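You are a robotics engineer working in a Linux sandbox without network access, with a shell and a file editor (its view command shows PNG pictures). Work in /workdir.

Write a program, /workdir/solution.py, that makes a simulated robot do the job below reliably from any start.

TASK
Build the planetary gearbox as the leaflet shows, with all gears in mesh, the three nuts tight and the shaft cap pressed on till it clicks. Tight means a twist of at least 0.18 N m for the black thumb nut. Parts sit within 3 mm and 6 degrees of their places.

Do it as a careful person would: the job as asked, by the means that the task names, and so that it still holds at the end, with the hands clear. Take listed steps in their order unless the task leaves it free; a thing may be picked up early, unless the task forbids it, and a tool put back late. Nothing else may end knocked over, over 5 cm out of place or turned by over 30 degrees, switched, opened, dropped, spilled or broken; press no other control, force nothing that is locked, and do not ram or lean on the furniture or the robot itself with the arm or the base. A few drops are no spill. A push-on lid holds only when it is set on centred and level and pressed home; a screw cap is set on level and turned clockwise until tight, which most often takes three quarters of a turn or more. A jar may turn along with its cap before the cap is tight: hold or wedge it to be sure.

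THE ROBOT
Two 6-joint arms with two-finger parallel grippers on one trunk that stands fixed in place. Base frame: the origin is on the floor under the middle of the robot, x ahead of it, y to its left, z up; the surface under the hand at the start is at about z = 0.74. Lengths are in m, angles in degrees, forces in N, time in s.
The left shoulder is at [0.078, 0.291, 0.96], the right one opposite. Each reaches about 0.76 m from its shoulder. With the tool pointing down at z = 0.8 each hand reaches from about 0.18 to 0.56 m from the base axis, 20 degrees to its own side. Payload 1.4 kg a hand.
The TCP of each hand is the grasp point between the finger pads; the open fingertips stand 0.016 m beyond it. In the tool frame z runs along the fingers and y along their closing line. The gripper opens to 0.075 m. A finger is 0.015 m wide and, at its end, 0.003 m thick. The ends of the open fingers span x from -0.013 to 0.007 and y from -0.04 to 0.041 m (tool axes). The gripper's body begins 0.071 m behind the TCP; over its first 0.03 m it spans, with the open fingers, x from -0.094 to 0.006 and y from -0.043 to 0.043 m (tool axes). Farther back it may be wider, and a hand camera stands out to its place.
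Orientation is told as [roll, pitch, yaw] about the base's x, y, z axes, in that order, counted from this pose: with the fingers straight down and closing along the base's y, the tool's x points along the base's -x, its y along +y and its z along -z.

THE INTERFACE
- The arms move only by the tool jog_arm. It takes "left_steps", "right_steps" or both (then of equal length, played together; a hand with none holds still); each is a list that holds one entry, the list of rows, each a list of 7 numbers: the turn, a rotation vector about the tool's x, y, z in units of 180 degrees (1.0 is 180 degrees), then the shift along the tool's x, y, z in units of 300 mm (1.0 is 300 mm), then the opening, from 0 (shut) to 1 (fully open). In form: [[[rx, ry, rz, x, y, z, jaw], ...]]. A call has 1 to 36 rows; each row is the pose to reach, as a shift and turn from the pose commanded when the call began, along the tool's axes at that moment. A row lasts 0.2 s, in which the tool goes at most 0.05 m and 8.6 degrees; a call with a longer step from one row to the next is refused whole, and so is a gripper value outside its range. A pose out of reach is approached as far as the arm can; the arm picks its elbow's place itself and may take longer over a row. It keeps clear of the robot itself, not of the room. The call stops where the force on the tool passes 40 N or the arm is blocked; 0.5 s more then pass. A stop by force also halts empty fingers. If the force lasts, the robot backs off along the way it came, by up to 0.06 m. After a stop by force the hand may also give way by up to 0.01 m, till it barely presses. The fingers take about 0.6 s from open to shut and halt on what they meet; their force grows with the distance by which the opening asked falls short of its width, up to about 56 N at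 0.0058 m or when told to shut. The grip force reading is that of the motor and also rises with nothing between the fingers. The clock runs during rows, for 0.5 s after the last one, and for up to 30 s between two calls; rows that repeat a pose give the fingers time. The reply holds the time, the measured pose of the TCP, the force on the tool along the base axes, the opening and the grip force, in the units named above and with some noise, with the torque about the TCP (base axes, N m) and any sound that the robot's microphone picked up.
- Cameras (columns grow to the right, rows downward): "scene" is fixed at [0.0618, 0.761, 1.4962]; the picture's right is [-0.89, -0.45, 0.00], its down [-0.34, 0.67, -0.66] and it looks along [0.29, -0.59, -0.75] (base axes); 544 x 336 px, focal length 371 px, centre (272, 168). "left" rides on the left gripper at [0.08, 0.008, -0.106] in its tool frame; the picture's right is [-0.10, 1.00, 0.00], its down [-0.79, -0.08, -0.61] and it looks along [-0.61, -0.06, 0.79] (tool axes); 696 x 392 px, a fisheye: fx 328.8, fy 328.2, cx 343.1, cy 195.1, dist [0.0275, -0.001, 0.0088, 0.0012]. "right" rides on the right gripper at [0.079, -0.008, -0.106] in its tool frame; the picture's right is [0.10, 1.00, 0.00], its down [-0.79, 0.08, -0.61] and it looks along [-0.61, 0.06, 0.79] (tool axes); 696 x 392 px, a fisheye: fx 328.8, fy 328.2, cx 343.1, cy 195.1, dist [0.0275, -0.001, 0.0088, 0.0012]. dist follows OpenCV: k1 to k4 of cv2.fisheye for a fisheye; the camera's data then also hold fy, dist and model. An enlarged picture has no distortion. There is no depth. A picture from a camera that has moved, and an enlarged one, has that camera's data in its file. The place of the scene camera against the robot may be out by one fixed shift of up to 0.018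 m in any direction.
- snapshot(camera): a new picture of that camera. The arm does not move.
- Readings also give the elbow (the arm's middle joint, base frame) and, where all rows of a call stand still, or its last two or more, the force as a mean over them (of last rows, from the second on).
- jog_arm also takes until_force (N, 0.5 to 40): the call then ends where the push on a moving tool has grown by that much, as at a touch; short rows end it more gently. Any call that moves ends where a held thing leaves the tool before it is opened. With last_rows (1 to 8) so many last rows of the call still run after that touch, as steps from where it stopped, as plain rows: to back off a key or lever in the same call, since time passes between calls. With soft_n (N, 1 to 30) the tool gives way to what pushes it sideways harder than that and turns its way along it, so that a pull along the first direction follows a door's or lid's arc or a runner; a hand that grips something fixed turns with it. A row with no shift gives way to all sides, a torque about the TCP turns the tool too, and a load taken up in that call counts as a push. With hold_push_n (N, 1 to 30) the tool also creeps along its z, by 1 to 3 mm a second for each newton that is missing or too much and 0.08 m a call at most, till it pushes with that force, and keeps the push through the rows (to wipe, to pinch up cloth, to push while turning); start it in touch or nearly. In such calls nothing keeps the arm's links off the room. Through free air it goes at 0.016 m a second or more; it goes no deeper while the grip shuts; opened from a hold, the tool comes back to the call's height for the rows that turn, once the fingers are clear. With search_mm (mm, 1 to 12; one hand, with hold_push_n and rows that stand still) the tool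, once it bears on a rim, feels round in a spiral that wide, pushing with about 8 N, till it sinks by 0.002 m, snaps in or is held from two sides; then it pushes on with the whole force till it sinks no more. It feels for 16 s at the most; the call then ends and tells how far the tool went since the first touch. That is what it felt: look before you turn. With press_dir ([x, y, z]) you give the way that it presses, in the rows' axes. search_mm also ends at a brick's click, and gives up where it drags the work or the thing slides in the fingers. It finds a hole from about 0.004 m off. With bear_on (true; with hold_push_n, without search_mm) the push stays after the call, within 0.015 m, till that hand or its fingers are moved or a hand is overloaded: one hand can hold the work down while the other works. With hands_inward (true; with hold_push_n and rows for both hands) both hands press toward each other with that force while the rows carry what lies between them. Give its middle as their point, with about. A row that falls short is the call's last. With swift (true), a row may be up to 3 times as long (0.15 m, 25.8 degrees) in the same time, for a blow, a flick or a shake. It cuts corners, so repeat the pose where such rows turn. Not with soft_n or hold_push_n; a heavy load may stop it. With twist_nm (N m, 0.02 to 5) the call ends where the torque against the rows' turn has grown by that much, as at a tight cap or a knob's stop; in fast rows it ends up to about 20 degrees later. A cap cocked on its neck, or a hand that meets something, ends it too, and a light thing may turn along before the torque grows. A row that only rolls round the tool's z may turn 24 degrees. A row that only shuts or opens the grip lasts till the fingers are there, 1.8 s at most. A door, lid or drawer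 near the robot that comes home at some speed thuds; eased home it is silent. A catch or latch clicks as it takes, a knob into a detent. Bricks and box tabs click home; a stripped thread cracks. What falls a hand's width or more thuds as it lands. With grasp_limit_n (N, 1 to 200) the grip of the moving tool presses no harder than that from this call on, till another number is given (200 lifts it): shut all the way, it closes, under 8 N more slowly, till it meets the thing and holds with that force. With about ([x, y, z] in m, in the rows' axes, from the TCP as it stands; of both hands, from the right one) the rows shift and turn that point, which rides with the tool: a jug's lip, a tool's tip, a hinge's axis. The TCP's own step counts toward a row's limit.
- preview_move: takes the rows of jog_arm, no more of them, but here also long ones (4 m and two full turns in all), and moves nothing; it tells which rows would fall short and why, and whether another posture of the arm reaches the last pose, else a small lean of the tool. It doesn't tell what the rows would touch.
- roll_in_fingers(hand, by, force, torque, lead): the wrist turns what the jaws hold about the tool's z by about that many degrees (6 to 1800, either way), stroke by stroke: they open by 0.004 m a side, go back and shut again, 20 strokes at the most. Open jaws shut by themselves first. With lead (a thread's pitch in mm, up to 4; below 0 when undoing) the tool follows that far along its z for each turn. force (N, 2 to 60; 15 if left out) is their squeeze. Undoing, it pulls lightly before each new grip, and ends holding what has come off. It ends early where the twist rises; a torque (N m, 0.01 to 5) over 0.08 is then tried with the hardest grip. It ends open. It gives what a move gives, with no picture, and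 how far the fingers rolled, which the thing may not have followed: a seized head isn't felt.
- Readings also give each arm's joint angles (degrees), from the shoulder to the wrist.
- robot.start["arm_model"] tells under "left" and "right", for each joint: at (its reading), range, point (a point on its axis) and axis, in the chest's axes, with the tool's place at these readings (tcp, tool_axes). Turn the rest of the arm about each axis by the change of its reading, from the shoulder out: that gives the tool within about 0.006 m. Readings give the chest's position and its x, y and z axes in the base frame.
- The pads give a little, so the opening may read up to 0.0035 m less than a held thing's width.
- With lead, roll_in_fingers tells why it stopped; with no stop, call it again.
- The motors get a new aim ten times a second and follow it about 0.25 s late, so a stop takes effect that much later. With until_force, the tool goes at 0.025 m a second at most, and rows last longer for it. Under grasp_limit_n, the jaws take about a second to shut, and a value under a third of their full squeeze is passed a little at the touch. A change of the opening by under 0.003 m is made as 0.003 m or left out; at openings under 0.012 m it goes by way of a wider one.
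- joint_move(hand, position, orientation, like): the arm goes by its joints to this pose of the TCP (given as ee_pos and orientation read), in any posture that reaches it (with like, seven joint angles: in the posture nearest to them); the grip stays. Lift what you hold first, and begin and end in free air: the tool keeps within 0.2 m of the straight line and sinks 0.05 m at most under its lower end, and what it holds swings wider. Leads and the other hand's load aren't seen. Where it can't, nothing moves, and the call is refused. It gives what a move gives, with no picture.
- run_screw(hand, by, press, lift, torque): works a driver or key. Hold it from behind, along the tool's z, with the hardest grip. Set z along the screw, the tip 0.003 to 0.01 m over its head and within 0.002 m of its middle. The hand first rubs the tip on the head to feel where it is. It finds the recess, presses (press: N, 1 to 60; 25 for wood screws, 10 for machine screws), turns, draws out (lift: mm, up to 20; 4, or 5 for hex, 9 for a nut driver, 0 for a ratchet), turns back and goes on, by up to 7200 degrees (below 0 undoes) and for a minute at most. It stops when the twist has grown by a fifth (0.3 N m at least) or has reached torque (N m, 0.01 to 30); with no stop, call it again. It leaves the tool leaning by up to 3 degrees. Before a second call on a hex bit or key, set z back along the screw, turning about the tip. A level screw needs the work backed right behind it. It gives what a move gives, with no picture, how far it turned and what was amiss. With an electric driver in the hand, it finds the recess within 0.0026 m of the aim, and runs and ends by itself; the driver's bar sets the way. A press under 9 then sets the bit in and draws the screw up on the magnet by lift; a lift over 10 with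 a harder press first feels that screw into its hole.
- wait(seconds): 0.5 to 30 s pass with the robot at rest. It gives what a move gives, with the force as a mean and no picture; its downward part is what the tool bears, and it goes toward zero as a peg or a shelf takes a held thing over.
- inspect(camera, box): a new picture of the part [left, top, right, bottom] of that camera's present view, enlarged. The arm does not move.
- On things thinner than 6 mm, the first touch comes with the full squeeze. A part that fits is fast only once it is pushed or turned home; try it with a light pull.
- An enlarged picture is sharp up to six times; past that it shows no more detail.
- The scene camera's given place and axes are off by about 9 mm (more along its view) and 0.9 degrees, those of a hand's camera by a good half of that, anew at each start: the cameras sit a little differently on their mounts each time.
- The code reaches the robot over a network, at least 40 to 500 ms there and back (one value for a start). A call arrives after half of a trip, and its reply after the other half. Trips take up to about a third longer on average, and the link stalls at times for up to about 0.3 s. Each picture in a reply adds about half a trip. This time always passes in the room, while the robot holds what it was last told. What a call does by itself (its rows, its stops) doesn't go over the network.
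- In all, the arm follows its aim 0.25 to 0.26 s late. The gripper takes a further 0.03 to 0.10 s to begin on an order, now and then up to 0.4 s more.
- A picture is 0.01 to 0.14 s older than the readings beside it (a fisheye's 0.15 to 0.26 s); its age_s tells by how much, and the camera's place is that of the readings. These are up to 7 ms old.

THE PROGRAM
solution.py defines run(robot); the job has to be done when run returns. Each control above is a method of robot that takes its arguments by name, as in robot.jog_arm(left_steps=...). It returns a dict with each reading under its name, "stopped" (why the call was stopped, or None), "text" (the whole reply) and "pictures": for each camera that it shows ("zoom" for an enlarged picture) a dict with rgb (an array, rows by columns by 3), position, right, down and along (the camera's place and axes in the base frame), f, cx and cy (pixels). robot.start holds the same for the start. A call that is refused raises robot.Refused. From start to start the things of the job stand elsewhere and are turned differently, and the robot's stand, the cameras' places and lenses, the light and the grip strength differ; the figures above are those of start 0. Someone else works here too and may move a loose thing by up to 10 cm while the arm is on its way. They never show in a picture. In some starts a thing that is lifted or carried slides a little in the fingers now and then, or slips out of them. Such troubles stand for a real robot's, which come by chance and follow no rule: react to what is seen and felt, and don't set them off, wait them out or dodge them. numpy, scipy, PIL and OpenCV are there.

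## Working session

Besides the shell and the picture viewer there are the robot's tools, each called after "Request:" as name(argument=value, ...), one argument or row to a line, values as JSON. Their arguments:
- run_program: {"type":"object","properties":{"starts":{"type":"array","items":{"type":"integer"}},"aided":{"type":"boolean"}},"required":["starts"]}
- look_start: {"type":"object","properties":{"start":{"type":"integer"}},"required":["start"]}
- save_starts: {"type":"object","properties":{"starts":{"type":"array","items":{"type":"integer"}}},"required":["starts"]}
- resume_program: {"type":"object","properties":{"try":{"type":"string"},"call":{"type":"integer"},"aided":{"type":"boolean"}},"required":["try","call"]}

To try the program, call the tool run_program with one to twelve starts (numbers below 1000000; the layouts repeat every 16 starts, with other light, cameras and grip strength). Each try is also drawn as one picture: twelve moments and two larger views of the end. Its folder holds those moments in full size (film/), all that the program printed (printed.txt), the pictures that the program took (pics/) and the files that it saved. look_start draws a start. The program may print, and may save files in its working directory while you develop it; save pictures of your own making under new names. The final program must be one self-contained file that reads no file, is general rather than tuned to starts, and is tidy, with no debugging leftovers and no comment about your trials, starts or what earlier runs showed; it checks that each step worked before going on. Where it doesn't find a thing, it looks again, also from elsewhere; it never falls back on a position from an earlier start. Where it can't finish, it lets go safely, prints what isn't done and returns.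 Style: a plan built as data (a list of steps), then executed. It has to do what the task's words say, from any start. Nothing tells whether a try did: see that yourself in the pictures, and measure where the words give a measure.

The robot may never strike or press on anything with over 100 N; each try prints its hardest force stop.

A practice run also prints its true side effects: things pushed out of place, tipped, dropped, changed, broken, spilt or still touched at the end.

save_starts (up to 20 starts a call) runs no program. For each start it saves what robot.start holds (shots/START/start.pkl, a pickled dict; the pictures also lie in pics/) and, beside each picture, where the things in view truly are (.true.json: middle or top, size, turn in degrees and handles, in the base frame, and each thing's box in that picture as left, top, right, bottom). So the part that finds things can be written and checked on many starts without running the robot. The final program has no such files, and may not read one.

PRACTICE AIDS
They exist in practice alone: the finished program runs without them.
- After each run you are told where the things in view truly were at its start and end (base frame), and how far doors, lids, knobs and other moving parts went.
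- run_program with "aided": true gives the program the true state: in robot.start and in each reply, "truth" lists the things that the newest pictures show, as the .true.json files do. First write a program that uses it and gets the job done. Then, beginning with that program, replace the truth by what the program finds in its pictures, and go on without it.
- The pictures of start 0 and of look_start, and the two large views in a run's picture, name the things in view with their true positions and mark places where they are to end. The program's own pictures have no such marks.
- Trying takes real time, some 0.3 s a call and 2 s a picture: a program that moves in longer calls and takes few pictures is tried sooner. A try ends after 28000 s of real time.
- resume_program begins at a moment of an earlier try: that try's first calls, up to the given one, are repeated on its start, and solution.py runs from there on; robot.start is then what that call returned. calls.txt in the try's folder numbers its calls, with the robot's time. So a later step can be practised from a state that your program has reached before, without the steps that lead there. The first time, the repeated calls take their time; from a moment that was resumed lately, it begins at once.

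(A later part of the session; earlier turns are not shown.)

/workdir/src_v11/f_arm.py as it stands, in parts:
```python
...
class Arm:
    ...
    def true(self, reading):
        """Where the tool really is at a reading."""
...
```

View /tmp/m123.png

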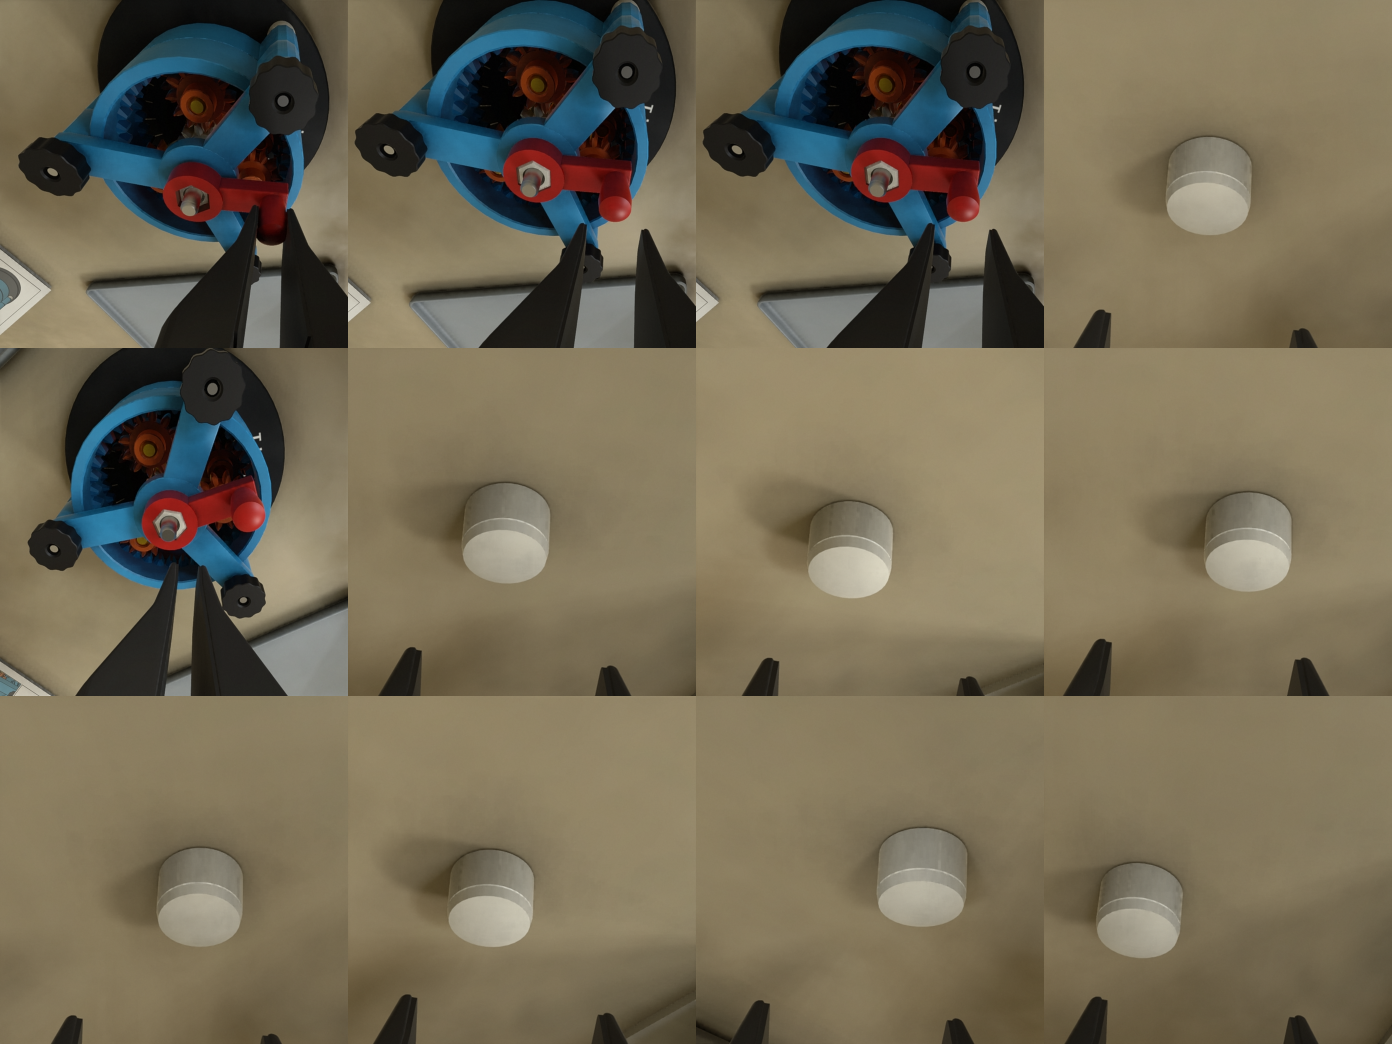

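```bash
cd /workdir; grep -h -i -A8 '"shaft cap"\|cap' shots/*/*.true.json 2>/dev/null | head -40; ls shots | head -30; grep -n "cap" src/c_parts.py src/k_fasten.py src/m_plan.py; cat src/hooks.py 2>/dev/null | head -80; cat lg.py
```

```text
0
1
10
11
12
13
14
15
2
3
4
5
6
7
8
9
src/c_parts.py:66:    "cap": Shape([Slab([circle(9.5)], 0, 9.1, 0.5), Slab([circle(9)], 9.1, 12, 0.5)], 0, "white"),
src/c_parts.py:79:    "cap": [(90, 0, ((0, 0, 6), 19, 90))],
src/k_fasten.py:1:# ------------------------------------------------------------------ nuts and cap
src/k_fasten.py:83:    def press_cap(self):
src/k_fasten.py:84:        """Presses the cap, which rests on the shaft, straight down until it clicks."""
src/k_fasten.py:85:        cap = self.seated[-1]
src/k_fasten.py:88:        for _, _, arm, grip in takings(self.arms, self.bodies, [cap], TAKES[0])[:1]:
src/k_fasten.py:89:            self.grasp(arm, cap, grip)
src/k_fasten.py:97:            raise Trouble("the cap hasn't clicked")
src/m_plan.py:53:    ("the cap on the shaft", Fitter.fit, "cap", on_shaft(102.5)),
src/m_plan.py:54:    ("pressing the cap home", Fitter.press_cap),
"""lg.py RUN [-s] [from to]  compact log; -s = summary lines only"""
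import sys,re,glob
a=sys.argv[1:]; short='-s' in a; a=[x for x in a if x!='-s']
run=sorted(glob.glob(f'/workdir/runs/{a[0]}*'))[-1]; lo=int(a[1]) if len(a)>1 else 0; hi=int(a[2]) if len(a)>2 else 1e9
for l in open(run+'/dev.txt'):
    m=re.match(r'\[(\d+) ',l)
    if not m or not lo<=int(m[1])<=hi: continue
    if short and ('jog_arm' in l and 'stop' not in l.lower() and 'sound' not in l.lower() or re.search(r'\] +(fit \d+ .* score (0\.[6-9]|1\.)|(left|right) errors|[a-z ]+ \[.*yaw)',l)): continue
    l=re.sub(r' +',' ',l.replace('jog_arm ','').replace(', ',' ').replace('[ ','[').replace("'",'')); l=re.sub(r' \(\d+\.\ds\)','',l); l=re.sub(r'(\.\d)\d(?=[ \]])',r'\1',l) if ' fit ' not in l and ' T [' not in l else l
    print(l.rstrip()[:260])
```

```bash
cd /workdir; cat src/k_fasten.py src/m_plan.py src/z_main.py; cat src/m_dev.py; cat build.py
```

```text
# ------------------------------------------------------------------ nuts and cap

THREAD, PITCH = 6.0, 1.0  # how far a nut runs down its post, and how far in a turn
TWIST = 0.3  # N m
STROKE_STEP, LONGEST_STROKE, LAST_STROKES = 7.5, 165.0, 22.5
BEAR_DOWN = 11.0  # how far below a nut the hand aims to hold the gearbox still with its weight
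OPEN_TO_SWING = 20.0


class Fitter(Workshop):
    """Adds the moves that make things fast."""

    def best_stroke(self, nut):
        """The arm, the grip and the falling yaws of the longest stroke round a nut."""
        room, seat = Room(self.things(but=nut)), nut.seat
        xy, _, width, tips = GRIPS["nut"][0]
        strokes = []
        for arm, tilt in itertools.product(self.arms, TILTS[:5]):
            grip = Grip(xy, 90, width, tips, tilt, OPEN_TO_SWING)
            yaws = arm.bearing(seat.at(0)[:3, 3]) - yaw_of(seat.at(0)) + np.arange(LONGEST_STROKE / 2, -90, -STROKE_STEP)
            free = [room.rate(arm, seat.at(yaw, -THREAD) @ grip.hold, grip.opening, 0.5)[0] < 2 for yaw in yaws]
            for is_free, run in itertools.groupby(zip(free, yaws), key=lambda pair: pair[0]):
                run = [yaw for _, yaw in run]
                if is_free and len(run) > 4:
                    dislike = arm.dislike(seat.at(run[0]) @ grip.hold)
                    strokes.append((len(run) - abs(tilt - 10) / 6 + (arm is self.working) - 3 * dislike, arm, grip, run))
        if not strokes:
            raise Trouble("no hand has room to turn the nut")
        return max(strokes, key=lambda stroke: stroke[0])[1:]

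    def tighten(self):
        """Turns the last nut down its thread, stroke by stroke, until it twice withstands the twist and goes no farther:
        the hand is stopped by it, or the whole gearbox is dragged round."""
        nut = self.seated[-1]
        seat, (arm, grip, yaws) = nut.seat, self.best_stroke(nut)
        dlog("STROKE", arm.side, grip.tilt, yaws[0], yaws[-1])

        def tool(yaw, above=0.0):
            return seat.at(yaw, nut.local()[2, 3] - seat.place[2] + above) @ grip.hold

        self.use(arm).opening = grip.opening
        self.travel(arm, tool(yaws[0], 25), rest=2)
        self.watch(arm, seat, nut)
        arm.move(tool(yaws[0]), stride=8, rest=2)
        withstood = 0
        for stroke in itertools.count():
            arm.set_opening(0)
            if not arm.holds(grip.width):
                raise Trouble("the grip on the nut missed")
            to_go = 360 * THREAD / PITCH - nut.wound
            last = withstood or to_go < 2 * STROKE_STEP
            if last:
                arm.move(tool(yaws[0], -BEAR_DOWN), stride=4, rest=2)
            ahead = [yaw for yaw in yaws[1:] if yaws[0] - yaw < (LAST_STROKES + 1 if last else to_go)]
            reply = arm.move(*(tool(yaw, -BEAR_DOWN if last else -1.5) for yaw in ahead),
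                             swing=4 if last else 8, dwell=0, twist_nm=TWIST)
            turn = wrap(-yaw_of(inverse(seat.at(yaws[0])) @ arm.at() @ inverse(grip.hold)) - 90) + 90
            dlog("stroke", stroke, "to go %.0f" % to_go, "by %.1f" % turn, withstood, reply["stopped"], nut.local()[2, 3])
            nut.wound += turn
            nut.anchor = nut.anchor @ upright(-UP * PITCH * turn / 360, -turn)
            back = [tool(yaw) for yaw in np.linspace(yaws[0] - turn, yaws[0], int(abs(turn) / 21) + 2)]
            arm.follow([*back[:1] * (3 if last else 0), grip.opening, *back[1:]], rest=2, swift=True)
            arm.take_bearings()
            before = yaw_of(self.base.at())
            if last or stroke % 4 == 3:
                self.belief.loosen(nut.slot, [0, 0, 0.3, 0, 0, 9])
                self.watch(arm, seat, nut, [turned(pose(), -UP * share * turn, nut.at()[:3, 3]) for share in (0.5, 1) if last])
                if norm(difference(arm.aim(), tool(yaws[0]))) > 3:
                    arm.move(tool(yaws[0]), stride=8, rest=2)
            dragged = wrap(before - yaw_of(self.base.at()))
            withstood = withstood + 1 if reply["stopped"] or dragged > 4 else 0
            tight = withstood >= 2 and turn - dragged < 10
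            if tight or to_go < -540:
                break
        self.rise(arm)
        dlog("tight at", nut.local()[:3, 3])
        if not tight or nut.local()[2, 3] > seat.place[2] - THREAD + 1.5:
            raise Trouble("the nut doesn't come tight")

    def clicked(self):
        return any("snap" in sound or "click" in sound for arm in self.arms for sound in arm.heard)

    def press_cap(self):
        """Presses the cap, which rests on the shaft, straight down until it clicks."""
        cap = self.seated[-1]
        if self.clicked():
            return
        for _, _, arm, grip in takings(self.arms, self.bodies, [cap], TAKES[0])[:1]:
            self.grasp(arm, cap, grip)
            held = arm.at()
            for depth in (10, 16, 22):
                if not self.clicked():
                    arm.move(shifted(held, -depth * UP), stride=2.5, rest=3)
            arm.follow([*arm.line(arm.aim(), held, 5, 7), held, grip.width + OPEN_TO_LEAVE], rest=0)
            self.rise(arm)
        if not self.clicked():
            raise Trouble("the cap hasn't clicked")
# ------------------------------------------------------------------ the plan

BETWEEN_POSTS = [a + b for a in THIRDS for b in (47, 60, 73)]


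def on_posts(z):
    return lambda shop: [Seat(shop.base, np.r_[polar(POST_CIRCLE, a), z], ANY_YAW, POST_TOP) for a in THIRDS]


def on_shaft(z, yaws=ANY_YAW):
    return lambda shop: [Seat(shop.base, z * UP, yaws, SHAFT_TOP)]


def over_posts(z):
    return lambda shop: [Seat(shop.base, z * UP, THIRDS, POST_TOP)]


def last_seated(shop, kind):
    return [body for body in shop.seated if body.kind == kind][-1]


def on_pins(kind, z):
    """Planets on a carrier's pins, turned so that their teeth meet the gaps of the ring."""
    def seats(shop):
        host = last_seated(shop, kind)
        return [Seat(host, np.r_[polar(PIN_CIRCLE, a), z], range(0, 360, TOOTH), z + 18, (host, -3), 28) for a in THIRDS]
    return seats


def between_planets(kind, z):
    """A sun gear on the shaft, turned so that its teeth meet the gaps of a carrier's planets."""
    return lambda shop: [Seat(shop.base, z * UP, range(0, 360, TOOTH), SHAFT_TOP, (last_seated(shop, kind), 4))]


def on_hexagon(shop):
    return [Seat(last_seated(shop, "sun"), 36 * UP, range(30, 360, 60), 47)]


PLAN = [  # what is done, by which move, and with what
    ("finding the parts", Fitter.survey),
    ("standing the base within reach", Fitter.stand_base),
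    *3 * [("a spacer on a post", Fitter.fit, "spacer", on_posts(14))],
    ("the red carrier on the shaft", Fitter.fit, "red carrier", on_shaft(14, BETWEEN_POSTS)),
    ("the lower ring gear", Fitter.fit, "ring", over_posts(24)),
    *3 * [("a lower planet", Fitter.fit, "planet", on_pins("red carrier", 10))],
    ("the yellow carrier", Fitter.fit, "yellow carrier", between_planets("red carrier", 24)),
    ("the upper ring gear", Fitter.fit, "ring", over_posts(52)),
    *3 * [("an upper planet", Fitter.fit, "planet", on_pins("yellow carrier", 28))],
    ("the sun gear", Fitter.fit, "sun", between_planets("yellow carrier", 52)),
    ("the bridge", Fitter.fit, "bridge", over_posts(80)),
    *3 * [("a nut on a post", Fitter.fit, "nut", on_posts(94)), ("tightening a nut", Fitter.tighten)],
    ("the crank", Fitter.fit, "crank", on_hexagon),
    ("the cap on the shaft", Fitter.fit, "cap", on_shaft(102.5)),
    ("pressing the cap home", Fitter.press_cap),
]
KIT = ["base", *(step[2] for step in PLAN if step[1] is Fitter.fit)]
"""build.py main.py [nohooks] -> solution.py"""
import glob,sys
parts=[open(f).read().rstrip()+'\n' for f in sorted(glob.glob('/workdir/src/[a-y]_*.py'))]
clean='--clean' in sys.argv
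extra=[open(f).read().rstrip()+'\n' for f in sys.argv[1:] if f!='--clean']
if clean: parts=[''.join(l for l in p.splitlines(True) if not l.strip().startswith('dlog(')) for p in parts]
open('/workdir/solution.py','w').write('\n\n'.join(parts+extra))
import builtins,symtable
def check(text):
    top=symtable.symtable(text,'solution.py','exec'); known={s.get_name() for s in top.get_symbols() if s.is_assigned() or s.is_imported() or s.is_namespace()}|set(dir(builtins))
    def walk(t):
        for s in t.get_symbols():
            if s.is_referenced() and (s.is_global() or t is top) and s.get_name() not in known|{'fix','extra'}: print('UNDEFINED',s.get_name(),'in',t.get_name())
        for c in t.get_children(): walk(c)
    walk(top)
check(open('/workdir/solution.py').read())cat: src/z_main.py: No such file or directory
cat: src/m_dev.py: No such file or directory
```

```bash
cd /workdir; cat z_main.py; cat hooks.py; cat m_dev.py; cat cfg.py; sed -n 1,200p src/c_parts.py
```

```text
ATTEMPTS = 8


def perform(shop, name, move, *details):
    """Does one step, setting things right and trying again after a trouble. Returns whether it is done."""
    for attempt in range(ATTEMPTS):
        try:
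            if attempt:
                shop.recover()
            move(shop, *details)
            return True
        except shop.troubles as trouble:
            print(f"{name}: {trouble}")
    return False


def run(robot):
    shop, steps = Fitter(robot, KIT), list(PLAN)
    while steps and perform(shop, *steps[0]):
        steps.pop(0)
    shop.leave()
    print("not done: " + ", ".join(step[0] for step in steps) if steps else "the gearbox is built")
# ---- dev hooks (not part of the final program)
import os, pickle, sys, time, types, io
np.set_printoptions(precision=2, suppress=True, linewidth=170)
class DEV: calls=0; n=0; views=[]; log=None; t=0.0; keep=False
def dlog(*a):
    if DEV.log is None: DEV.log=open('dev.txt','w',buffering=1)
    print(f'[{DEV.calls} {DEV.t:.0f}s]',*a,file=DEV.log)
class Counting:
    def __init__(s,robot): s.r=robot; s.start=robot.start; s.Refused=robot.Refused
    def __getattr__(s,name):
        def call(**kw):
            DEV.calls+=1
            r=getattr(s.r,name)(**kw); DEV.t=r.get('time',DEV.t); DEV.last=r
            if name not in ('inspect','snapshot'):
                side=kw.get('hand') or ('left' if 'left_steps' in kw else 'right')
                opts={k:v for k,v in kw.items() if not k.endswith('_steps')}; rows=kw.get(side+'_steps',[[]])[0]
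                extra=[l for l in r['text'].split('\n') if not l.startswith(('left_','right_','time','chest','left joints allow','right joints allow'))]
                dlog('  ',name,side,len(rows),opts or '',np.array(r[side+'_ee_pos'])*1000,r[side+'_orientation'],'F',r[side+'_contact_force'],'T',r[side+'_wrist_torque'],'gap %.1f'%(1000*r[side+'_finger_gap']),r[side+'_finger_force'],' | '.join(extra)[:300])
            if 'truth' in r: DEV.truth=r['truth']
            return r
        return call
def overlay(view,shape,at,others,name):
    im=np.ascontiguousarray((255*(view.rgb[...,::-1]/255)**0.7).astype(np.uint8)); o=Outline(view,shape,at,others)
    for p,w in zip(o.pixels,o.weight): cv2.circle(im,tuple(int(v) for v in p*16),16,(0,255,0) if w>0.5 else (255,0,255),-1,cv2.LINE_AA,4)
    cv2.putText(im,name,(5,24),0,0.8,(255,255,255),2); os.makedirs('fits',exist_ok=True); cv2.imwrite('fits/'+name.replace(' ','_')+'.jpg',im,[1,80])
_sight=Scene.sight
def sight(self,arm,view,body):
    t=time.time(); exp=body.at(); fit,take=_sight(self,arm,view,body); DEV.n+=1
    name=f'{DEV.n:04d} c{DEV.calls} {body.kind} {fit.score:.2f}'
    dlog(f'fit {DEV.n}',arm.side[0],body.kind,f'score {fit.score:.2f} n {fit.count} d',difference(fit.at,exp),'at',fit.at[:3,3],f'yaw {yaw_of(fit.at):.1f} ({time.time()-t:.1f}s)')
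    oth=self.in_the_way(arm,body); overlay(view,body.shape,fit.at,oth,name)
    if DEV.keep and body.kind in DEV.keep: DEV.views.append(dict(n=DEV.n,kind=body.kind,rgb=view.rgb.astype(np.uint8),f=view.f,c=view.centre,cam=view.camera,at=fit.at,exp=exp,tool=arm.at(),gap=arm.gap,score=fit.score))
    return fit,take
Scene.sight=sight
def dump(scene):
    sd=np.sqrt(np.diag(scene.belief.spread))
    for a in scene.arms: dlog(a.side,'errors',scene.belief.mean[a.errors],'sd',sd[a.errors],'mount',scene.belief.mean[a.mount_error],sd[a.mount_error])
    for b in scene.bodies: dlog(' ',b.kind,b.at()[:3,3],'yaw %.1f'%yaw_of(b.at()),sd[b.slot])
    dlog('sizes',{k:round(float(scene.belief.mean[i]),2) for k,i in scene.sizes.items()})
    dlog('missing',[b.kind for b in scene.missing])
class Saver(pickle.Pickler):
    def persistent_id(s,o):
        if isinstance(o,Counting): return ('robot',)
        if isinstance(o,type) and o.__name__=='Refused': return ('refused',)
        if isinstance(o,Shape) and any(v is o for v in SHAPES.values()): return ('shape',next(k for k,v in SHAPES.items() if v is o))
        if isinstance(o,type) and globals().get(o.__name__) is o and o.__module__==Scene.__module__: return ('class',o.__name__)
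def save(obj,name):
    with open(name,'wb') as f: Saver(f).dump((obj,DEV.calls,DEV.n))
def restore(name,robot):
    class U(pickle.Unpickler):
        def persistent_load(s,p): return robot if p[0]=='robot' else robot.Refused if p[0]=='refused' else SHAPES[p[1]] if p[0]=='shape' else globals()[p[1]]
    obj,DEV.calls,DEV.n=U(open(name,'rb')).load(); return obj
_follow=Arm.follow
def follow(self,path,rest=1,**o):
    r=_follow(self,path,rest,**o); want=self.command
    if len(path)>1: dlog('     lag',self.reading[:3,3]-want[:3,3],rotvec(self.reading[:3,:3]@want[:3,:3].T))
    return r
Arm.follow=follow

import traceback
def truth_line():
    t=getattr(DEV,'truth',None)
    return '; '.join(f"{x['name']} {np.array(x.get('middle',x.get('top')))*1000}" for x in t) if t else ''
def run(robot):
    robot=Counting(robot)
    cfg=dict(resume=None,stop=99,extra=None,keep=(),attempts=4); cfg['t0']=robot.start.get('time',999); exec(open('/workdir/cfg.py').read(),cfg); DEV.keep=cfg['keep']
    if cfg['resume']:
        Arm.heard=[]
        shop=restore('/workdir/runs/'+cfg['resume'],robot)
        for a in shop.arms:
            if a.side+'_ee_pos' in robot.start: a.read(robot.start)
        if cfg.get('fix'): exec(open('/workdir/'+cfg['fix']).read(),globals()); fix(shop)
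    else: shop=Fitter(robot,KIT); shop.k=0
    ok=True
    while ok and shop.k<min(cfg['stop'],len(PLAN)):
        name,move,*details=PLAN[shop.k]; ok=False
        for attempt in range(getattr(shop,'attempt',0),cfg['attempts']):
            shop.attempt=attempt; save(shop,f'state_{shop.k:02d}_c{DEV.calls}.pkl'); dlog('STEP',shop.k,name,attempt or '')
            try:
                if attempt: shop.recover()
                move(shop,*details); ok=True; break
            except (Trouble,robot.Refused) as e:
                print(DEV.calls,name,':',e); dlog('TROUBLE',repr(e))
        shop.k+=ok; shop.attempt=0
        if shop.k==1: dump(shop)
    save(shop,f'state_{shop.k:02d}_c{DEV.calls}.pkl')
    if cfg['extra']: exec(open('/workdir/'+cfg['extra']).read(),globals()); extra(shop,robot)
    dump(shop); shop.leave()
    if DEV.keep: pickle.dump(DEV.views,open('views.pkl','wb'))
    print('steps done',shop.k,'of',len(PLAN),'cpu %.0f'%time.process_time())
attempts=8
# ------------------------------------------------------------------ the kit (mm; z = 0 is a part's underside)

THIRDS = (0, 120, 240)
POST_CIRCLE, PIN_CIRCLE = 62.0, 30.0
PLATE_TOP, POST_TOP, SHAFT_TOP = 14.0, 100.0, 110.0


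def spoke(start, end, half_width, degrees):
    tip = polar(half_width, np.linspace(-90, 90, 7)) + [end, 0]
    return rotated([(start, -half_width), *tip, (start, half_width)], degrees)


def wedge(r0, w0, r1, w1, degrees=0):
    return rotated([(r0, -w0), (r1, -w1), (r1, w1), (r0, w0)], degrees)


def pin(radius, at, z0, z1, step, bevel=1.0):
    return [Slab([circle(radius, at)], z0, z1 - bevel, step), Slab([circle(radius - bevel, at)], z1 - bevel - 0.5, z1, step)]


def gear(phase):
    tooth = [(11.6, -1.88), (14.2, -2.08), (17.1, -0.77), (17.1, 0.77), (14.2, 2.08), (11.6, 1.88)]
    return [Slab([np.vstack([rotated(tooth, phase + a) for a in range(0, 360, 30)])], 1.3, 8.6),
            Slab([circle(11.9)], 0.4, 9.8)]


def carrier(z):
    slabs = [Slab([circle(13), hole(4.4)], z + 0.5, z + 7.8)]
    for a in THIRDS:
        slabs += [Slab([spoke(8, PIN_CIRCLE, 8.48, a)], z + 0.5, z + 7.8), *pin(4, polar(PIN_CIRCLE, a), z + 7.8, z + 26.1, 0.7)]
    return slabs


def hexagon(radius, phase):
    return polar(radius, np.arange(0, 360, 60) + phase)


def rounded(half_x, half_y, radius):
    return np.vstack([polar(radius, a + np.linspace(0, 90, 7)) + np.sign(polar(1, a + 45)) * (half_x - radius, half_y - radius)
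                      for a in range(0, 360, 90)])


FLUTES = np.arange(0, 360, 5)
SHAPES = {
    "base": Shape([Slab([circle(74.9)], 2.9, 12.9, 2.0, tone=-1),
                   Slab([wedge(42, 0.35, 49, 0.35, a) for a in range(0, 360, 15)], PLATE_TOP, PLATE_TOP + 0.01, 1.5, tone=1),
                   *pin(4, (0, 0), PLATE_TOP, SHAFT_TOP, 2.0),
                   *(s for a in THIRDS for s in pin(2.75, polar(POST_CIRCLE, a), PLATE_TOP, POST_TOP, 2.0, 0.8))],
                  120, "black"),
    "spacer": Shape([Slab([circle(8), hole(3.38)], 0.4, 9.55, 0.5)], 0, "white"),
    "red carrier": Shape(carrier(2), 120, "red"),
    "yellow carrier": Shape([*carrier(20), *gear(15), Slab([circle(8)], 9.8, 21)], 120, "yellow"),
    "ring": Shape([Slab([circle(53.95), hole(47.9)], 0.5, 27.45, 2.0),
                   *(Slab([spoke(52, POST_CIRCLE, 8, a), hole(3.3, polar(POST_CIRCLE, a))], 0.5, 27.45) for a in THIRDS),
                   Slab([wedge(43.2, 0.83, 48.1, 3.78, a) for a in range(5, 360, 10)], 1.4, 8.4, 1.5, inner=True)],
                  120, "blue"),
    "planet": Shape([*gear(0), Slab([circle(8), hole(4.3)], 9.8, 18.7, 0.6)], 30, "orange"),
    "sun": Shape([*gear(15), Slab([circle(9)], 9.8, 34.7), Slab([hexagon(8.63, 0), hole(4.3)], 34.7, 46, 0.6)], 60, "white"),
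    "bridge": Shape([Slab([circle(19.95), hole(9.55)], 0.5, 7.8),
                     *(Slab([spoke(14, POST_CIRCLE, 8.97, a), hole(3.36, polar(POST_CIRCLE, a))], 0.5, 7.8, 1.2)
                       for a in THIRDS)], 120, "blue"),
    "nut": Shape([Slab([polar(12.35 + 0.4 * np.cos(np.radians(12 * FLUTES)), FLUTES), hole(3.4)], 4.5, 13.9, 0.7, tone=-1),
                  Slab([circle(8)], 0, 4.5, seen=False)], 30, "black"),
    "crank": Shape([Slab([circle(14), hexagon(8.94, 30)[::-1]], 0, 10.9), Slab([wedge(11, 6.9, 45, 6.9)], 0.2, 8.6),
                    Slab([circle(7, (38, 0))], 8.6, 30)], 360, "red"),
    "cap": Shape([Slab([circle(9.5)], 0, 9.1, 0.5), Slab([circle(9)], 9.1, 12, 0.5)], 0, "white"),
    "tray": Shape([Slab([rounded(149, 159, 13), rounded(146, 156, 10)[::-1]], 1, 12.5, 2.0)], 180),
    "snag": Shape([Slab([circle(3)], 0, 10)]),  # something unseen that a finger has met
}
BY_TEETH = (0, 0, 5), 34, 90
FALLS = {kind: [Fallen(SHAPES[kind], *fall) for fall in falls] for kind, falls in {  # how a dropped part may come to lie
    "spacer": [(90, 0, ((0, 0, 5), 16, 90))],
    "yellow carrier": [(71, 60, ((*polar(21, 240), 24), 17, 90)), (180, 60, BY_TEETH)],
    "planet": [(lean, 15, BY_TEETH) for lean in (90, 131, 180)],
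    "sun": [(104, 30, BY_TEETH)],
    "nut": [(lean, 15, ((0, 0, 9), 26, 90)) for lean in (45, 90)],
    "crank": [*((90, side, ((15.5, 0, 5.5), 59, 90), ((0, 0, 5.5), 11, 0)) for side in (81, 279)),
              (157, 180, *(((0, 0, 5.5), 28, closing) for closing in (90, 65, 115, 45, 135)))],
    "cap": [(90, 0, ((0, 0, 6), 19, 90))],
}.items()}
```

```bash
cd /workdir; python - <<'E'
import glob,json
n=0
for f in sorted(glob.glob('shots/*/**/*.true.json',recursive=True)+glob.glob('start0/pics/*.true.json')):
    d=json.load(open(f))
    s=json.dumps(d)
    if 'cap' in s:
        it=d if isinstance(d,list) else d.get('things',d)
        for t in (it if isinstance(it,list) else it.values()):
            if 'cap' in json.dumps(t): print(f,json.dumps(t)[:300]); n+=1
    if n>8: break
E
for r in runs/04[0-3]* runs/03*; do [ -f $r/dev.txt ] && { echo -n "$r: "; awk '/the cap on the shaft/{f=1} f' $r/dev.txt | grep -o 'gap [0-9.]*' | head -12 | awk '{printf "%s ",$2}'; echo; }; done 2>/dev/null | head -70
```

```text
runs/040_start0: 
runs/040_start3: 
runs/040_start6: 
runs/040_start9: 
runs/041_start10: 
runs/041_start13: 
runs/041_start3: 
runs/041_start5: 
runs/042_start16: 22.3 34.3 34.3 20.6 28.6 28.6 28.6 33.6 33.6 17.5 17.5 17.5 
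runs/042_start17: 34.0 34.0 17.5 17.5 17.5 17.5 17.5 27.5 27.5 27.5 33.5 33.5 
runs/042_start18: 34.0 34.0 17.6 17.6 17.6 17.6 17.6 27.6 27.6 27.6 34.4 34.4 
runs/042_start19: 36.3 33.9 33.9 17.5 17.5 17.5 17.5 17.5 17.5 27.7 27.7 27.7 
runs/042_start20: 33.9 33.9 17.8 17.8 17.8 17.8 17.8 27.7 27.7 27.7 33.8 33.8 
runs/042_start21: 36.1 34.2 34.2 17.6 17.6 17.6 17.6 17.6 27.5 27.5 27.5 33.2 
runs/042_start22: 33.3 33.3 17.6 17.6 17.6 17.6 17.6 26.7 26.7 26.7 34.4 34.4 
runs/042_start23: 36.2 34.4 34.4 17.8 17.8 17.8 17.8 17.8 26.8 26.8 26.8 33.1 
runs/031_start16: 22.1 33.4 33.4 21.8 29.8 29.8 29.8 32.9 32.9 21.8 29.8 29.8 
runs/032_start16: 21.8 28.3 28.3 28.3 28.3 28.3 28.3 28.3 28.3 17.5 17.5 17.5 
runs/033_start23: 36.4 34.4 34.4 17.6 17.6 17.6 17.6 17.6 27.5 27.5 27.5 33.3 
runs/033_start24: 32.9 32.9 17.7 17.7 17.7 17.7 17.7 17.7 17.7 17.7 27.6 27.6 
runs/033_start25: 
runs/033_start26: 34.0 34.0 17.7 17.7 17.7 17.7 17.7 26.7 26.7 26.7 33.8 33.8 
runs/033_start27: 34.3 34.3 17.7 17.7 17.7 17.7 17.7 17.7 26.8 26.8 34.8 34.8 
runs/033_start28: 33.8 33.8 17.6 17.6 17.6 17.6 17.6 17.6 26.6 26.6 26.6 33.5 
runs/033_start29: 35.7 35.7 17.7 17.7 17.7 17.7 17.7 26.7 26.7 26.7 34.5 34.5 
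runs/033_start34: 28.1 28.1 17.5 17.5 17.5 17.5 17.5 17.5 27.6 27.6 35.5 35.5 
runs/033_start36: 33.9 33.9 17.5 17.5 17.5 17.5 17.5 27.7 27.7 27.7 34.3 34.3 
runs/033_start37: 36.2 34.4 34.4 17.5 17.5 17.5 17.5 17.5 27.5 27.5 27.5 33.2 
runs/034_start25: 
runs/035_start48: 22.0 34.4 34.4 17.4 17.4 17.4 17.4 17.4 27.6 27.6 33.5 33.5 
runs/035_start49: 33.8 33.8 17.9 17.9 17.9 17.9 17.9 17.9 17.9 17.9 26.6 26.6 
runs/035_start50: 33.9 33.9 17.8 17.8 17.8 17.8 17.8 26.6 26.6 34.7 34.7 
runs/035_start51: 34.2 34.2 17.6 17.6 17.6 17.6 17.6 27.6 27.6 27.6 34.4 34.4 
runs/035_start54: 36.5 36.5 36.5 36.5 36.5 36.5 36.5 36.5 36.5 36.5 36.5 36.5 
runs/035_start55: 35.7 34.4 34.4 17.6 17.6 17.6 17.6 17.6 27.5 27.5 27.5 32.8 
runs/035_start56: 33.9 33.9 17.8 17.8 17.8 17.8 17.8 26.6 26.6 34.7 34.7 
runs/035_start57: 34.1 34.1 17.8 17.8 17.8 17.8 17.8 17.8 17.8 17.8 17.8 17.8 
runs/035_start58: 34.0 34.0 17.6 17.6 17.6 17.6 17.6 27.5 27.5 27.5 34.4 34.4 
runs/035_start61: 33.3 33.3 17.7 17.7 17.7 17.7 17.7 27.7 27.7 27.7 33.7 33.7 
runs/035_start62: 33.9 33.9 17.6 17.6 17.6 17.6 17.6 27.5 27.5 27.5 34.6 34.6 
runs/035_start63: 
runs/036_start65: 34.0 34.0 17.8 17.8 17.8 17.8 17.8 17.8 17.8 27.8 27.8 27.8 
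runs/036_start66: 22.0 34.6 34.6 34.6 34.2 34.6 34.6 34.6 34.6 34.6 34.6 34.6 
runs/036_start68: 
runs/036_start69: 35.5 34.3 34.3 17.5 17.5 17.5 17.5 17.5 27.5 27.5 27.5 35.5 
runs/036_start70: 33.4 33.4 17.7 17.7 17.7 17.7 17.7 26.7 26.7 26.7 33.7 33.7 
runs/036_start71: 36.4 34.4 34.4 17.6 17.6 17.6 17.6 17.6 27.6 27.6 27.6 33.4 
runs/036_start73: 34.0 34.0 17.7 17.7 17.7 17.7 17.7 27.6 27.6 27.6 33.6 33.6 
runs/036_start74: 
runs/036_start75: 
runs/036_start76: 33.9 33.9 17.8 17.8 17.8 17.8 17.8 26.9 26.9 34.7 34.7 
runs/036_start77: 35.5 35.5 17.9 17.9 17.9 17.9 17.9 26.9 26.9 26.9 33.8 33.8 
runs/036_start79: 36.4 34.3 34.3 17.7 17.7 17.7 17.7 17.7 26.9 26.9 26.9 33.3 
runs/037_start80: 22.1 28.3 28.3 17.4 17.4 17.4 17.4 17.4 27.4 27.4 34.4 34.4 
runs/037_start81: 33.9 33.9 17.6 17.6 17.6 17.6 17.6 27.5 27.5 27.5 33.6 33.6 
runs/037_start82: 34.1 34.1 17.7 17.7 17.7 17.7 17.7 17.7 17.7 17.7 26.8 26.8 
runs/037_start83: 34.2 34.2 17.7 17.7 17.7 17.7 17.7 17.7 17.7 26.7 26.7 26.7 
runs/037_start84: 33.9 33.9 17.6 17.6 17.6 17.6 17.6 27.5 27.5 27.5 34.6 34.6 
runs/037_start85: 35.9 34.3 34.3 17.5 17.5 17.5 17.5 17.5 27.5 27.5 27.5 32.9 
runs/037_start87: 36.3 34.3 34.3 17.5 17.5 17.5 17.5 17.5 27.7 27.7 27.7 33.1 
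runs/037_start88: 34.1 34.1 17.7 17.7 17.7 17.7 17.7 17.7 26.7 26.7 26.7 33.5 
runs/037_start90: 34.1 34.1 17.8 17.8 17.8 17.8 17.8 26.8 26.8 26.8 34.5 34.5 
runs/037_start91: 34.3 34.3 17.8 17.8 17.8 17.8 17.8 26.7 26.7 26.7 33.7 33.7 
runs/037_start94: 33.8 33.8 17.7 17.7 17.7 17.7 17.7 17.7 27.6 27.6 27.6 
runs/037_start95: 36.1 34.5 34.5 17.7 17.7 17.7 17.7 17.7 26.9 26.9 26.9 33.1 
runs/038_start100: 34.0 34.0 17.8 17.8 17.8 17.8 17.8 26.7 26.7 26.7 34.3 34.3 
runs/038_start101: 35.3 34.3 34.3 17.5 17.5 17.5 17.5 17.5 27.6 27.6 27.6 35.3 
runs/038_start102: 33.4 33.4 17.7 17.7 17.7 17.7 17.7 27.8 27.8 27.8 33.6 33.6 
runs/038_start104: 34.0 34.0 17.7 17.7 17.7 17.7 17.7 27.6 27.6 27.6 33.6 33.6 
runs/038_start105: 34.1 34.1 17.7 17.7 17.7 17.7 17.7 26.7 26.7 26.7 33.5 33.5 
```

```bash
cd /workdir; printf 'attempts=8\nkeep=("cap",)\n' > cfg.py; python build.py hooks.py m_dev.py; wc -l solution.py; cat src/h_scene.py
```

```text
2068 solution.py
# ------------------------------------------------------------------ finding the parts and keeping track of them

TRAY_FIT, GOOD_FIT, SURE_FIT, CLEAR_FIT = 0.4, 0.5, 0.67, 0.75
SAFE = TABLE + 150
SIZE_ERROR = 0.12
UNKNOWN_PLACE = [8, 8, 2.5, 0.2, 0.2, 60]  # sigmas of shift and turn
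LEVEL, ASLANT = [20, 20, 2.5, 0.2, 0.2, 5], [4, 4, 3, 5, 5, 3]
PUSHED = [8, 8, 0.5, 0.1, 0.1, 10]
HOME_SPOTS = {"left": (400, 400), "right": (400, -200)}
SEARCH_SPOTS = [(440, 110), (540, -180), (520, 420), (370, -280), (360, 480), (260, 420), (260, 140), (260, -100), (260, -330),
                (380, -50), (640, -220), (580, 200), (360, 270), (480, -420), (600, -30), (460, 600)]
CALIBRATION_VIEWS = [(-70, 0, -10), (-30, 15, 15), (30, -15, 15), (70, 0, -10)]  # turn, bank, least tilt
Guess = namedtuple("Guess", "fit body shape at sigmas")


class Scene:
    """The two arms, the parts that have been found, and those that are still missing."""

    def __init__(self, robot, kinds):
        self.belief = Belief()
        self.left, self.right = self.arms = [Arm(robot, side, self.belief) for side in ("left", "right")]
        self.bodies, self.missing = [], [Body(self.belief, kind) for kind in kinds]
        self.base = next(body for body in self.missing if body.kind == "base")
        self.sizes = {kind: self.belief.add([SIZE_ERROR])[0] for kind in SHAPES}
        self.trays, self.snags, self.working = [], [], self.left

    def things(self, but=None):
        """All that may be in a hand's way."""
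        return [thing for thing in (*self.bodies, *self.trays, *self.snags) if thing is not but]

    def use(self, arm):
        """Gets the other arm out of the way."""
        if arm is not self.working:
            self.park(self.right if arm is self.left else self.left)
            self.working = arm
        return arm

    def park(self, arm):
        self.travel(arm, pose((270, 440 * arm.sign, TABLE + 225), attitude(30 * arm.sign, 0)))

    def travel(self, arm, end, **options):
        """Goes up to a safe level, across, and down to a pose."""
        if arm.move(arm.overhead(arm.at(), SAFE), arm.overhead(end, SAFE), end, stride=30 if arm.load else 40, **options)["stopped"]:
            raise Trouble("the arm was stopped on its way")
        arm.take_bearings()

    def vantage(self, arm, point, distance, turn=0.0, bank=0.0, least_tilt=-10):
        """A pose at a safe height from which the camera sees a point clear of the fingers."""
        for tilt, farther in itertools.product(range(least_tilt, 50, 5), (0, 40, 80)):
            axes = attitude(arm.bearing(point) + turn, tilt, bank)
            tool = pose(point - axes @ ((distance + farther) * np.array([-0.33, 0, 0.944]) + arm.mount[:3, 3]), axes)
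            if tool[2, 3] >= SAFE and arm.ease(tool) > 3 and arm.span(tool) < EASY_SPAN + 15:
                return tool
        return None

    def in_the_way(self, arm, body):
        """All that may hide a body from an arm's camera."""
        here = body.at()[:2, 3]
        others = [(other.shape, other.at()) for other in (*self.bodies, *self.trays) if other is not body]
        return [(shape, at) for shape, at in others if norm(at[:2, 3] - here) < shape.radius + body.shape.radius + 60] \
            + hand_blocks(arm.at(), arm.gap)

    def apparent(self, arm, body):
        """A body's pose as a camera sees it: one that looks a little too small seems farther off."""
        at = body.at()
        ray = apply(at, UP * body.shape.height / 2) - arm.camera()[:3, 3]
        return shifted(at, ray * self.belief.mean[self.sizes[body.kind]] / body.shape.radius)

    def sight(self, arm, view, body):
        """Fits a body in a view. Returns the fit and a function that takes it into the belief."""
        view.camera, expected = arm.camera(), self.apparent(arm, body)
        slopes = self.belief.slopes(lambda: inverse(arm.camera()) @ self.apparent(arm, body),
                                    [*arm.slots(), *arm.mount_error, *body.slots(), self.sizes[body.kind]])
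        ray = apply(inverse(expected), view.camera[:3, 3])
        before = slopes @ self.belief.spread @ slopes.T + spread_of(0.12, 0.05 + 4 / body.shape.radius)
        before[:3, :3] += np.outer(ray, ray) * (0.07 / body.shape.radius) ** 2
        fit = best_fit(view, body.shape, expected, before, self.in_the_way(arm, body))
        return fit, lambda: self.belief.absorb(slopes, before, difference(fit.at, expected), fit.spread)

    def observe(self, arm, view, body):
        """Whether a body is seen about where it is believed to be; if so, the belief is sharpened."""
        fit, take = self.sight(arm, view, body)
        if fit.score >= GOOD_FIT:
            take()
        return fit.score >= GOOD_FIT

    def track(self, arm, view, body, drift, swings=()):
        """Like observe, for a body that may have moved by about drift since it was last seen, or by one of some swings."""
        fit, take = self.sight(arm, view, body)
        if fit.score < SURE_FIT:
            start = kept = body.anchor, self.belief.spread.copy()
            self.belief.loosen(body.slot, drift)
            for swing, doubt in [(pose(), 0.0), *((swing, 0.08) for swing in swings)]:
                if fit.score < SURE_FIT:
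                    body.anchor = swing @ start[0]
                    moved, take_moved = self.sight(arm, view, body)
                    if moved.score > max(fit.score + 0.05, GOOD_FIT) + doubt:
                        fit, take, kept = moved, take_moved, (body.anchor, self.belief.spread)
            body.anchor, self.belief.spread = kept
        if fit.score >= GOOD_FIT:
            take()
        return fit.score >= GOOD_FIT

    def forget(self, body):
        self.bodies.remove(body)
        self.missing.append(body)
        if body.fallen():
            body.shape = SHAPES[body.kind]

    def lose(self, body):
        body.lost_at = tuple(body.at()[:2, 3])
        self.forget(body)

    def astray(self, kinds=SHAPES):
        return [body for body in self.missing if body.lost_at and body.kind in kinds]

    def view_of(self, arm, body, extra=15):
        return arm.look(apply(body.at(), UP * body.shape.height / 3), max(body.shape.radius, body.shape.height / 2) + extra)

    def visit(self, arm, body, drift, distance=260, turn=0.0):
        """Goes to look at a body. Returns whether it was seen."""
        tool = self.vantage(arm, apply(body.at(), UP * body.shape.height / 3), distance, turn)
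        if tool is not None:
            self.travel(self.use(arm), tool, rest=2)
        return tool is not None and self.track(arm, self.view_of(arm, body, 30), body, drift)

    def locate(self, body, drift):
        """Looks for a body about where it should be, from several sides; if that fails, it counts as missing."""
        arms = sorted(self.arms, key=lambda arm: norm(arm.shoulder - body.at()[:3, 3]) - 150 * (arm is self.working))
        if not any(self.visit(arm, body, drift, 240, turn) for arm in arms for turn in (0, 60, -60)):
            self.lose(body)
        return body in self.bodies

    def find_fingers(self, arm, spot):
        """Learns how the camera sits from the open fingertips, which stay put in pictures of changing ground."""
        slopes = self.belief.slopes(lambda: inverse(arm.camera()) @ arm.at(), arm.mount_error)
        before = slopes @ self.belief.spread @ slopes.T + spread_of((0.5, 0.3, 0.5), 0.8)
        tips, pictures = Fingertips(arm.gap), []
        for turns in ((40, -40, 0), (70, -70), (20, -20)):
            for tool in [self.vantage(arm, np.r_[spot, TABLE], 350, turn) for turn in turns]:
                if tool is not None:
                    self.travel(arm, tool, rest=2)
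                    view = arm.look(apply(arm.at(), (0, 0, 8)), 52)
                    pictures.append(view.rgb)
            view = View(np.median(pictures, axis=0), view.f, *view.centre, arm.camera())
            fit = max((refine(view, tips, at, arm.at(), before, reach=2.5)
                       for at in search(view, tips, arm.at(), 20, keep=6, depth=18)), key=lambda fit: fit.score)
            dlog("tips", arm.side, fit.score, difference(fit.at, arm.at()), overlay(view, tips, fit.at, (), "0000 tips " + arm.side))
            if fit.score >= SURE_FIT:
                break
        if fit.score < GOOD_FIT:
            raise Trouble("the fingertips aren't seen")
        self.belief.absorb(slopes, before, difference(fit.at, arm.at()), fit.spread)

    def find_tray(self, arm, spot):
        """Looks for the rim of a tray round a spot."""
        self.travel(arm, self.vantage(arm, np.r_[spot, TABLE], 400), rest=2)
        tray = Body(self.belief, "tray")
        guesses = [upright((*at[:2, 3], TABLE), yaw_of(at))
                   for at in search(Overview(arm).plan(), tray.shape, upright((*spot, TABLE)), 160, np.arange(-90, 90, 1.5))]
        tray.anchor = guesses[0]
        view, spread = self.view_of(arm, tray, 0), spread_of((4, 4, 0.5), (0.05, 0.05, 0.7))
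        fit = max((refine(view, tray.shape, at, at, spread, self.in_the_way(arm, tray), 3) for at in guesses), key=lambda fit: fit.score)
        dlog("tray", fit.score, fit.at[:3, 3], yaw_of(fit.at), overlay(view, tray.shape, fit.at, (), "0000 tray " + arm.side))
        if fit.score > TRAY_FIT:
            tray.anchor = fit.at
            self.trays.append(tray)

    def calibrate(self, arm, point):
        """Learns an arm's errors by looking at the largest part near a point from all sides."""
        near = [body for body in self.bodies if norm(body.at()[:2, 3] - point) < 230]
        for body in sorted(near, key=lambda body: norm(body.at()[:2, 3] - point) - 5 * body.shape.radius)[:1]:
            for turn, bank, tilt in CALIBRATION_VIEWS:
                tool = self.vantage(arm, body.at()[:3, 3], 290, turn, bank, tilt)
                if tool is not None:
                    self.travel(arm, tool, rest=2)
                    view = self.view_of(arm, body, 60)
                    for other in [body, *sorted(set(near) - {body}, key=lambda other: -other.shape.radius)]:
                        if view.inside(view.project(other.at()[:3, 3]), 50):
                            self.observe(arm, view, other)

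    def discover(self, arm, spot, kinds=SHAPES, turn=0.0):
        """Looks down on a spot of the table and takes in the missing parts round it; in doubt, a second look decides."""
        spot = np.r_[spot, TABLE]
        tool = self.vantage(arm, spot, 350, turn - 0.7 * arm.bearing(spot), least_tilt=10 if spot[0] > 300 else -5)
        if tool is None:
            return
        self.travel(self.use(arm), tool, rest=2)
        spots, doubtful = Overview(arm).spots(self.bodies if self.astray(kinds) else ()), []
        for colour, width, seen in sorted(spots, key=lambda found: -found[1]):
            point = apply(arm.camera(), seen)
            wanted = {body.kind: body for body in self.missing if body.kind in kinds and body.shape.colour == colour
                      and body.shape.radius < width < 2.2 * body.shape.radius + body.shape.height + 8}
            if wanted and norm(point - spot) < 240 and ("base" in wanted or not self.accounts_for(arm, colour, point)):
                doubtful += self.identify(arm, point, wanted.values())
        for body in doubtful:
            if not any(self.visit(arm, body, 0, turn=turn) for turn in (50, -50)):
                self.forget(body)

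    def accounts_for(self, arm, colour, point):
        """Whether a known body explains a patch of colour that an arm's camera sees in the direction of a point."""
        ray = arm.camera()[:3, 3] - point
        for body in self.bodies:
            heights = body.at()[2, 3] + np.linspace(0, body.shape.height, 5) - point[2]
            miss = norm((point + np.outer(heights, ray / ray[2]) - body.at()[:3, 3])[:, :2]).min()
            if miss < (0.5 * body.shape.radius + 12 if colour == body.shape.colour else body.shape.radius):
                return True
        return False

    def try_as(self, arm, view, body, shape, at, sigmas):
        """How a missing part would fit if it showed some shape about at a pose."""
        standing, body.shape = body.shape, shape
        body.attach(None, at, sigmas)
        fit, _ = self.sight(arm, view, body)
        body.shape = standing
        return fit

    def lying(self, arm, view, body, point):
        """The best guess of how a part lies at a patch of colour: level or, if it has gone astray, aslant or fallen."""
        def resting(shape, yaw):
            middle = view.on_level(view.project(point), TABLE + 2 + min(shape.height / 2, 0.3 * shape.radius + 12))
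            fit = self.try_as(arm, view, body, shape, upright((*middle[:2], TABLE + 2.5), yaw), UNKNOWN_PLACE)
            return Guess(fit, body, shape, upright((*fit.at[:2, 3], TABLE + 2.5), yaw_of(fit.at)), LEVEL)

        level = resting(body.shape, yaw_of(body.at()))
        if not body.lost_at or level.fit.score >= CLEAR_FIT:
            return level
        aslant = self.try_as(arm, view, body, body.shape, shifted(level.at, 0.08 * body.shape.radius * UP), ASLANT)
        others = [Guess(aslant, body, body.shape, aslant.at, ASLANT),
                  *(resting(shape, arm.bearing(point) + 90) for shape in FALLS.get(body.kind, ()) if body.upset)]
        return max(level, *others, key=lambda guess: guess.fit.score + 0.08 * (guess is level))

    def identify(self, arm, point, wanted):
        """Looks closer at a patch of colour and takes in the wanted part that fits it best. Returns it in a list if in doubt."""
        view = arm.look(point, max(body.shape.radius + body.shape.height / 3 for body in wanted) + 25)
        guesses = [self.lying(arm, view, body, point) for body in wanted]
        for fit, body, shape, at, sigmas in sorted(guesses, key=lambda guess: -guess.fit.score):
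            if (fit.score >= GOOD_FIT + 0.05 and fit.count > 0.55 * len(Outline(view, shape, fit.at).points)
                    and has_its_colour(view, shape, fit.at)
                    and (body is self.base or not self.accounts_for(arm, shape.colour, fit.at[:3, 3]))):
                self.missing.remove(body)
                self.bodies.append(body)
                body.shape = shape
                body.attach(None, at, sigmas)
                if self.observe(arm, view, body):
                    return [body] if fit.score < CLEAR_FIT else []
                self.forget(body)
                break
        return []

    def arm_for(self, point):
        return min(self.arms, key=lambda arm: norm(arm.shoulder[:2] - point[:2]))

    def look_for(self, kinds, turn=0.0):
        """Searches the table for the missing parts of some kinds, first where they were last."""
        lasts = [np.array(body.lost_at) for body in self.astray(kinds)]
        for spot in [*lasts, *sorted(SEARCH_SPOTS, key=lambda spot: norm(lasts[0] - spot) if lasts else 0)]:
            if any(body.kind in kinds for body in self.missing):
                self.discover(self.arm_for(spot), spot, kinds, turn)

    def loose(self, kind):
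        return [body for body in self.bodies if body.kind == kind and body.seat is None]

    def find(self, kind):
        """Makes sure that a loose part of a kind is known, searching from one side after another."""
        for body in self.astray([kind]):
            body.upset = True
        for turn in (0, 50, -50):
            if not self.loose(kind):
                self.look_for([kind], turn)
        if not self.loose(kind):
            raise Trouble(f"a {kind} isn't to be found")

    def survey(self):
        """Learns both arms' errors and finds the whole kit."""
        for arm in (self.right, self.left):
            self.use(arm).set_opening(JAW)
            spot = HOME_SPOTS[arm.side]
            self.find_fingers(arm, spot)
            self.discover(arm, spot, set(SHAPES) - {"base"})
            self.calibrate(arm, spot)
            self.find_tray(arm, spot)
        self.find("base")
        for arm in self.arms:
            self.visit(arm, self.base, PUSHED, 300)
        self.look_for(SHAPES)
```

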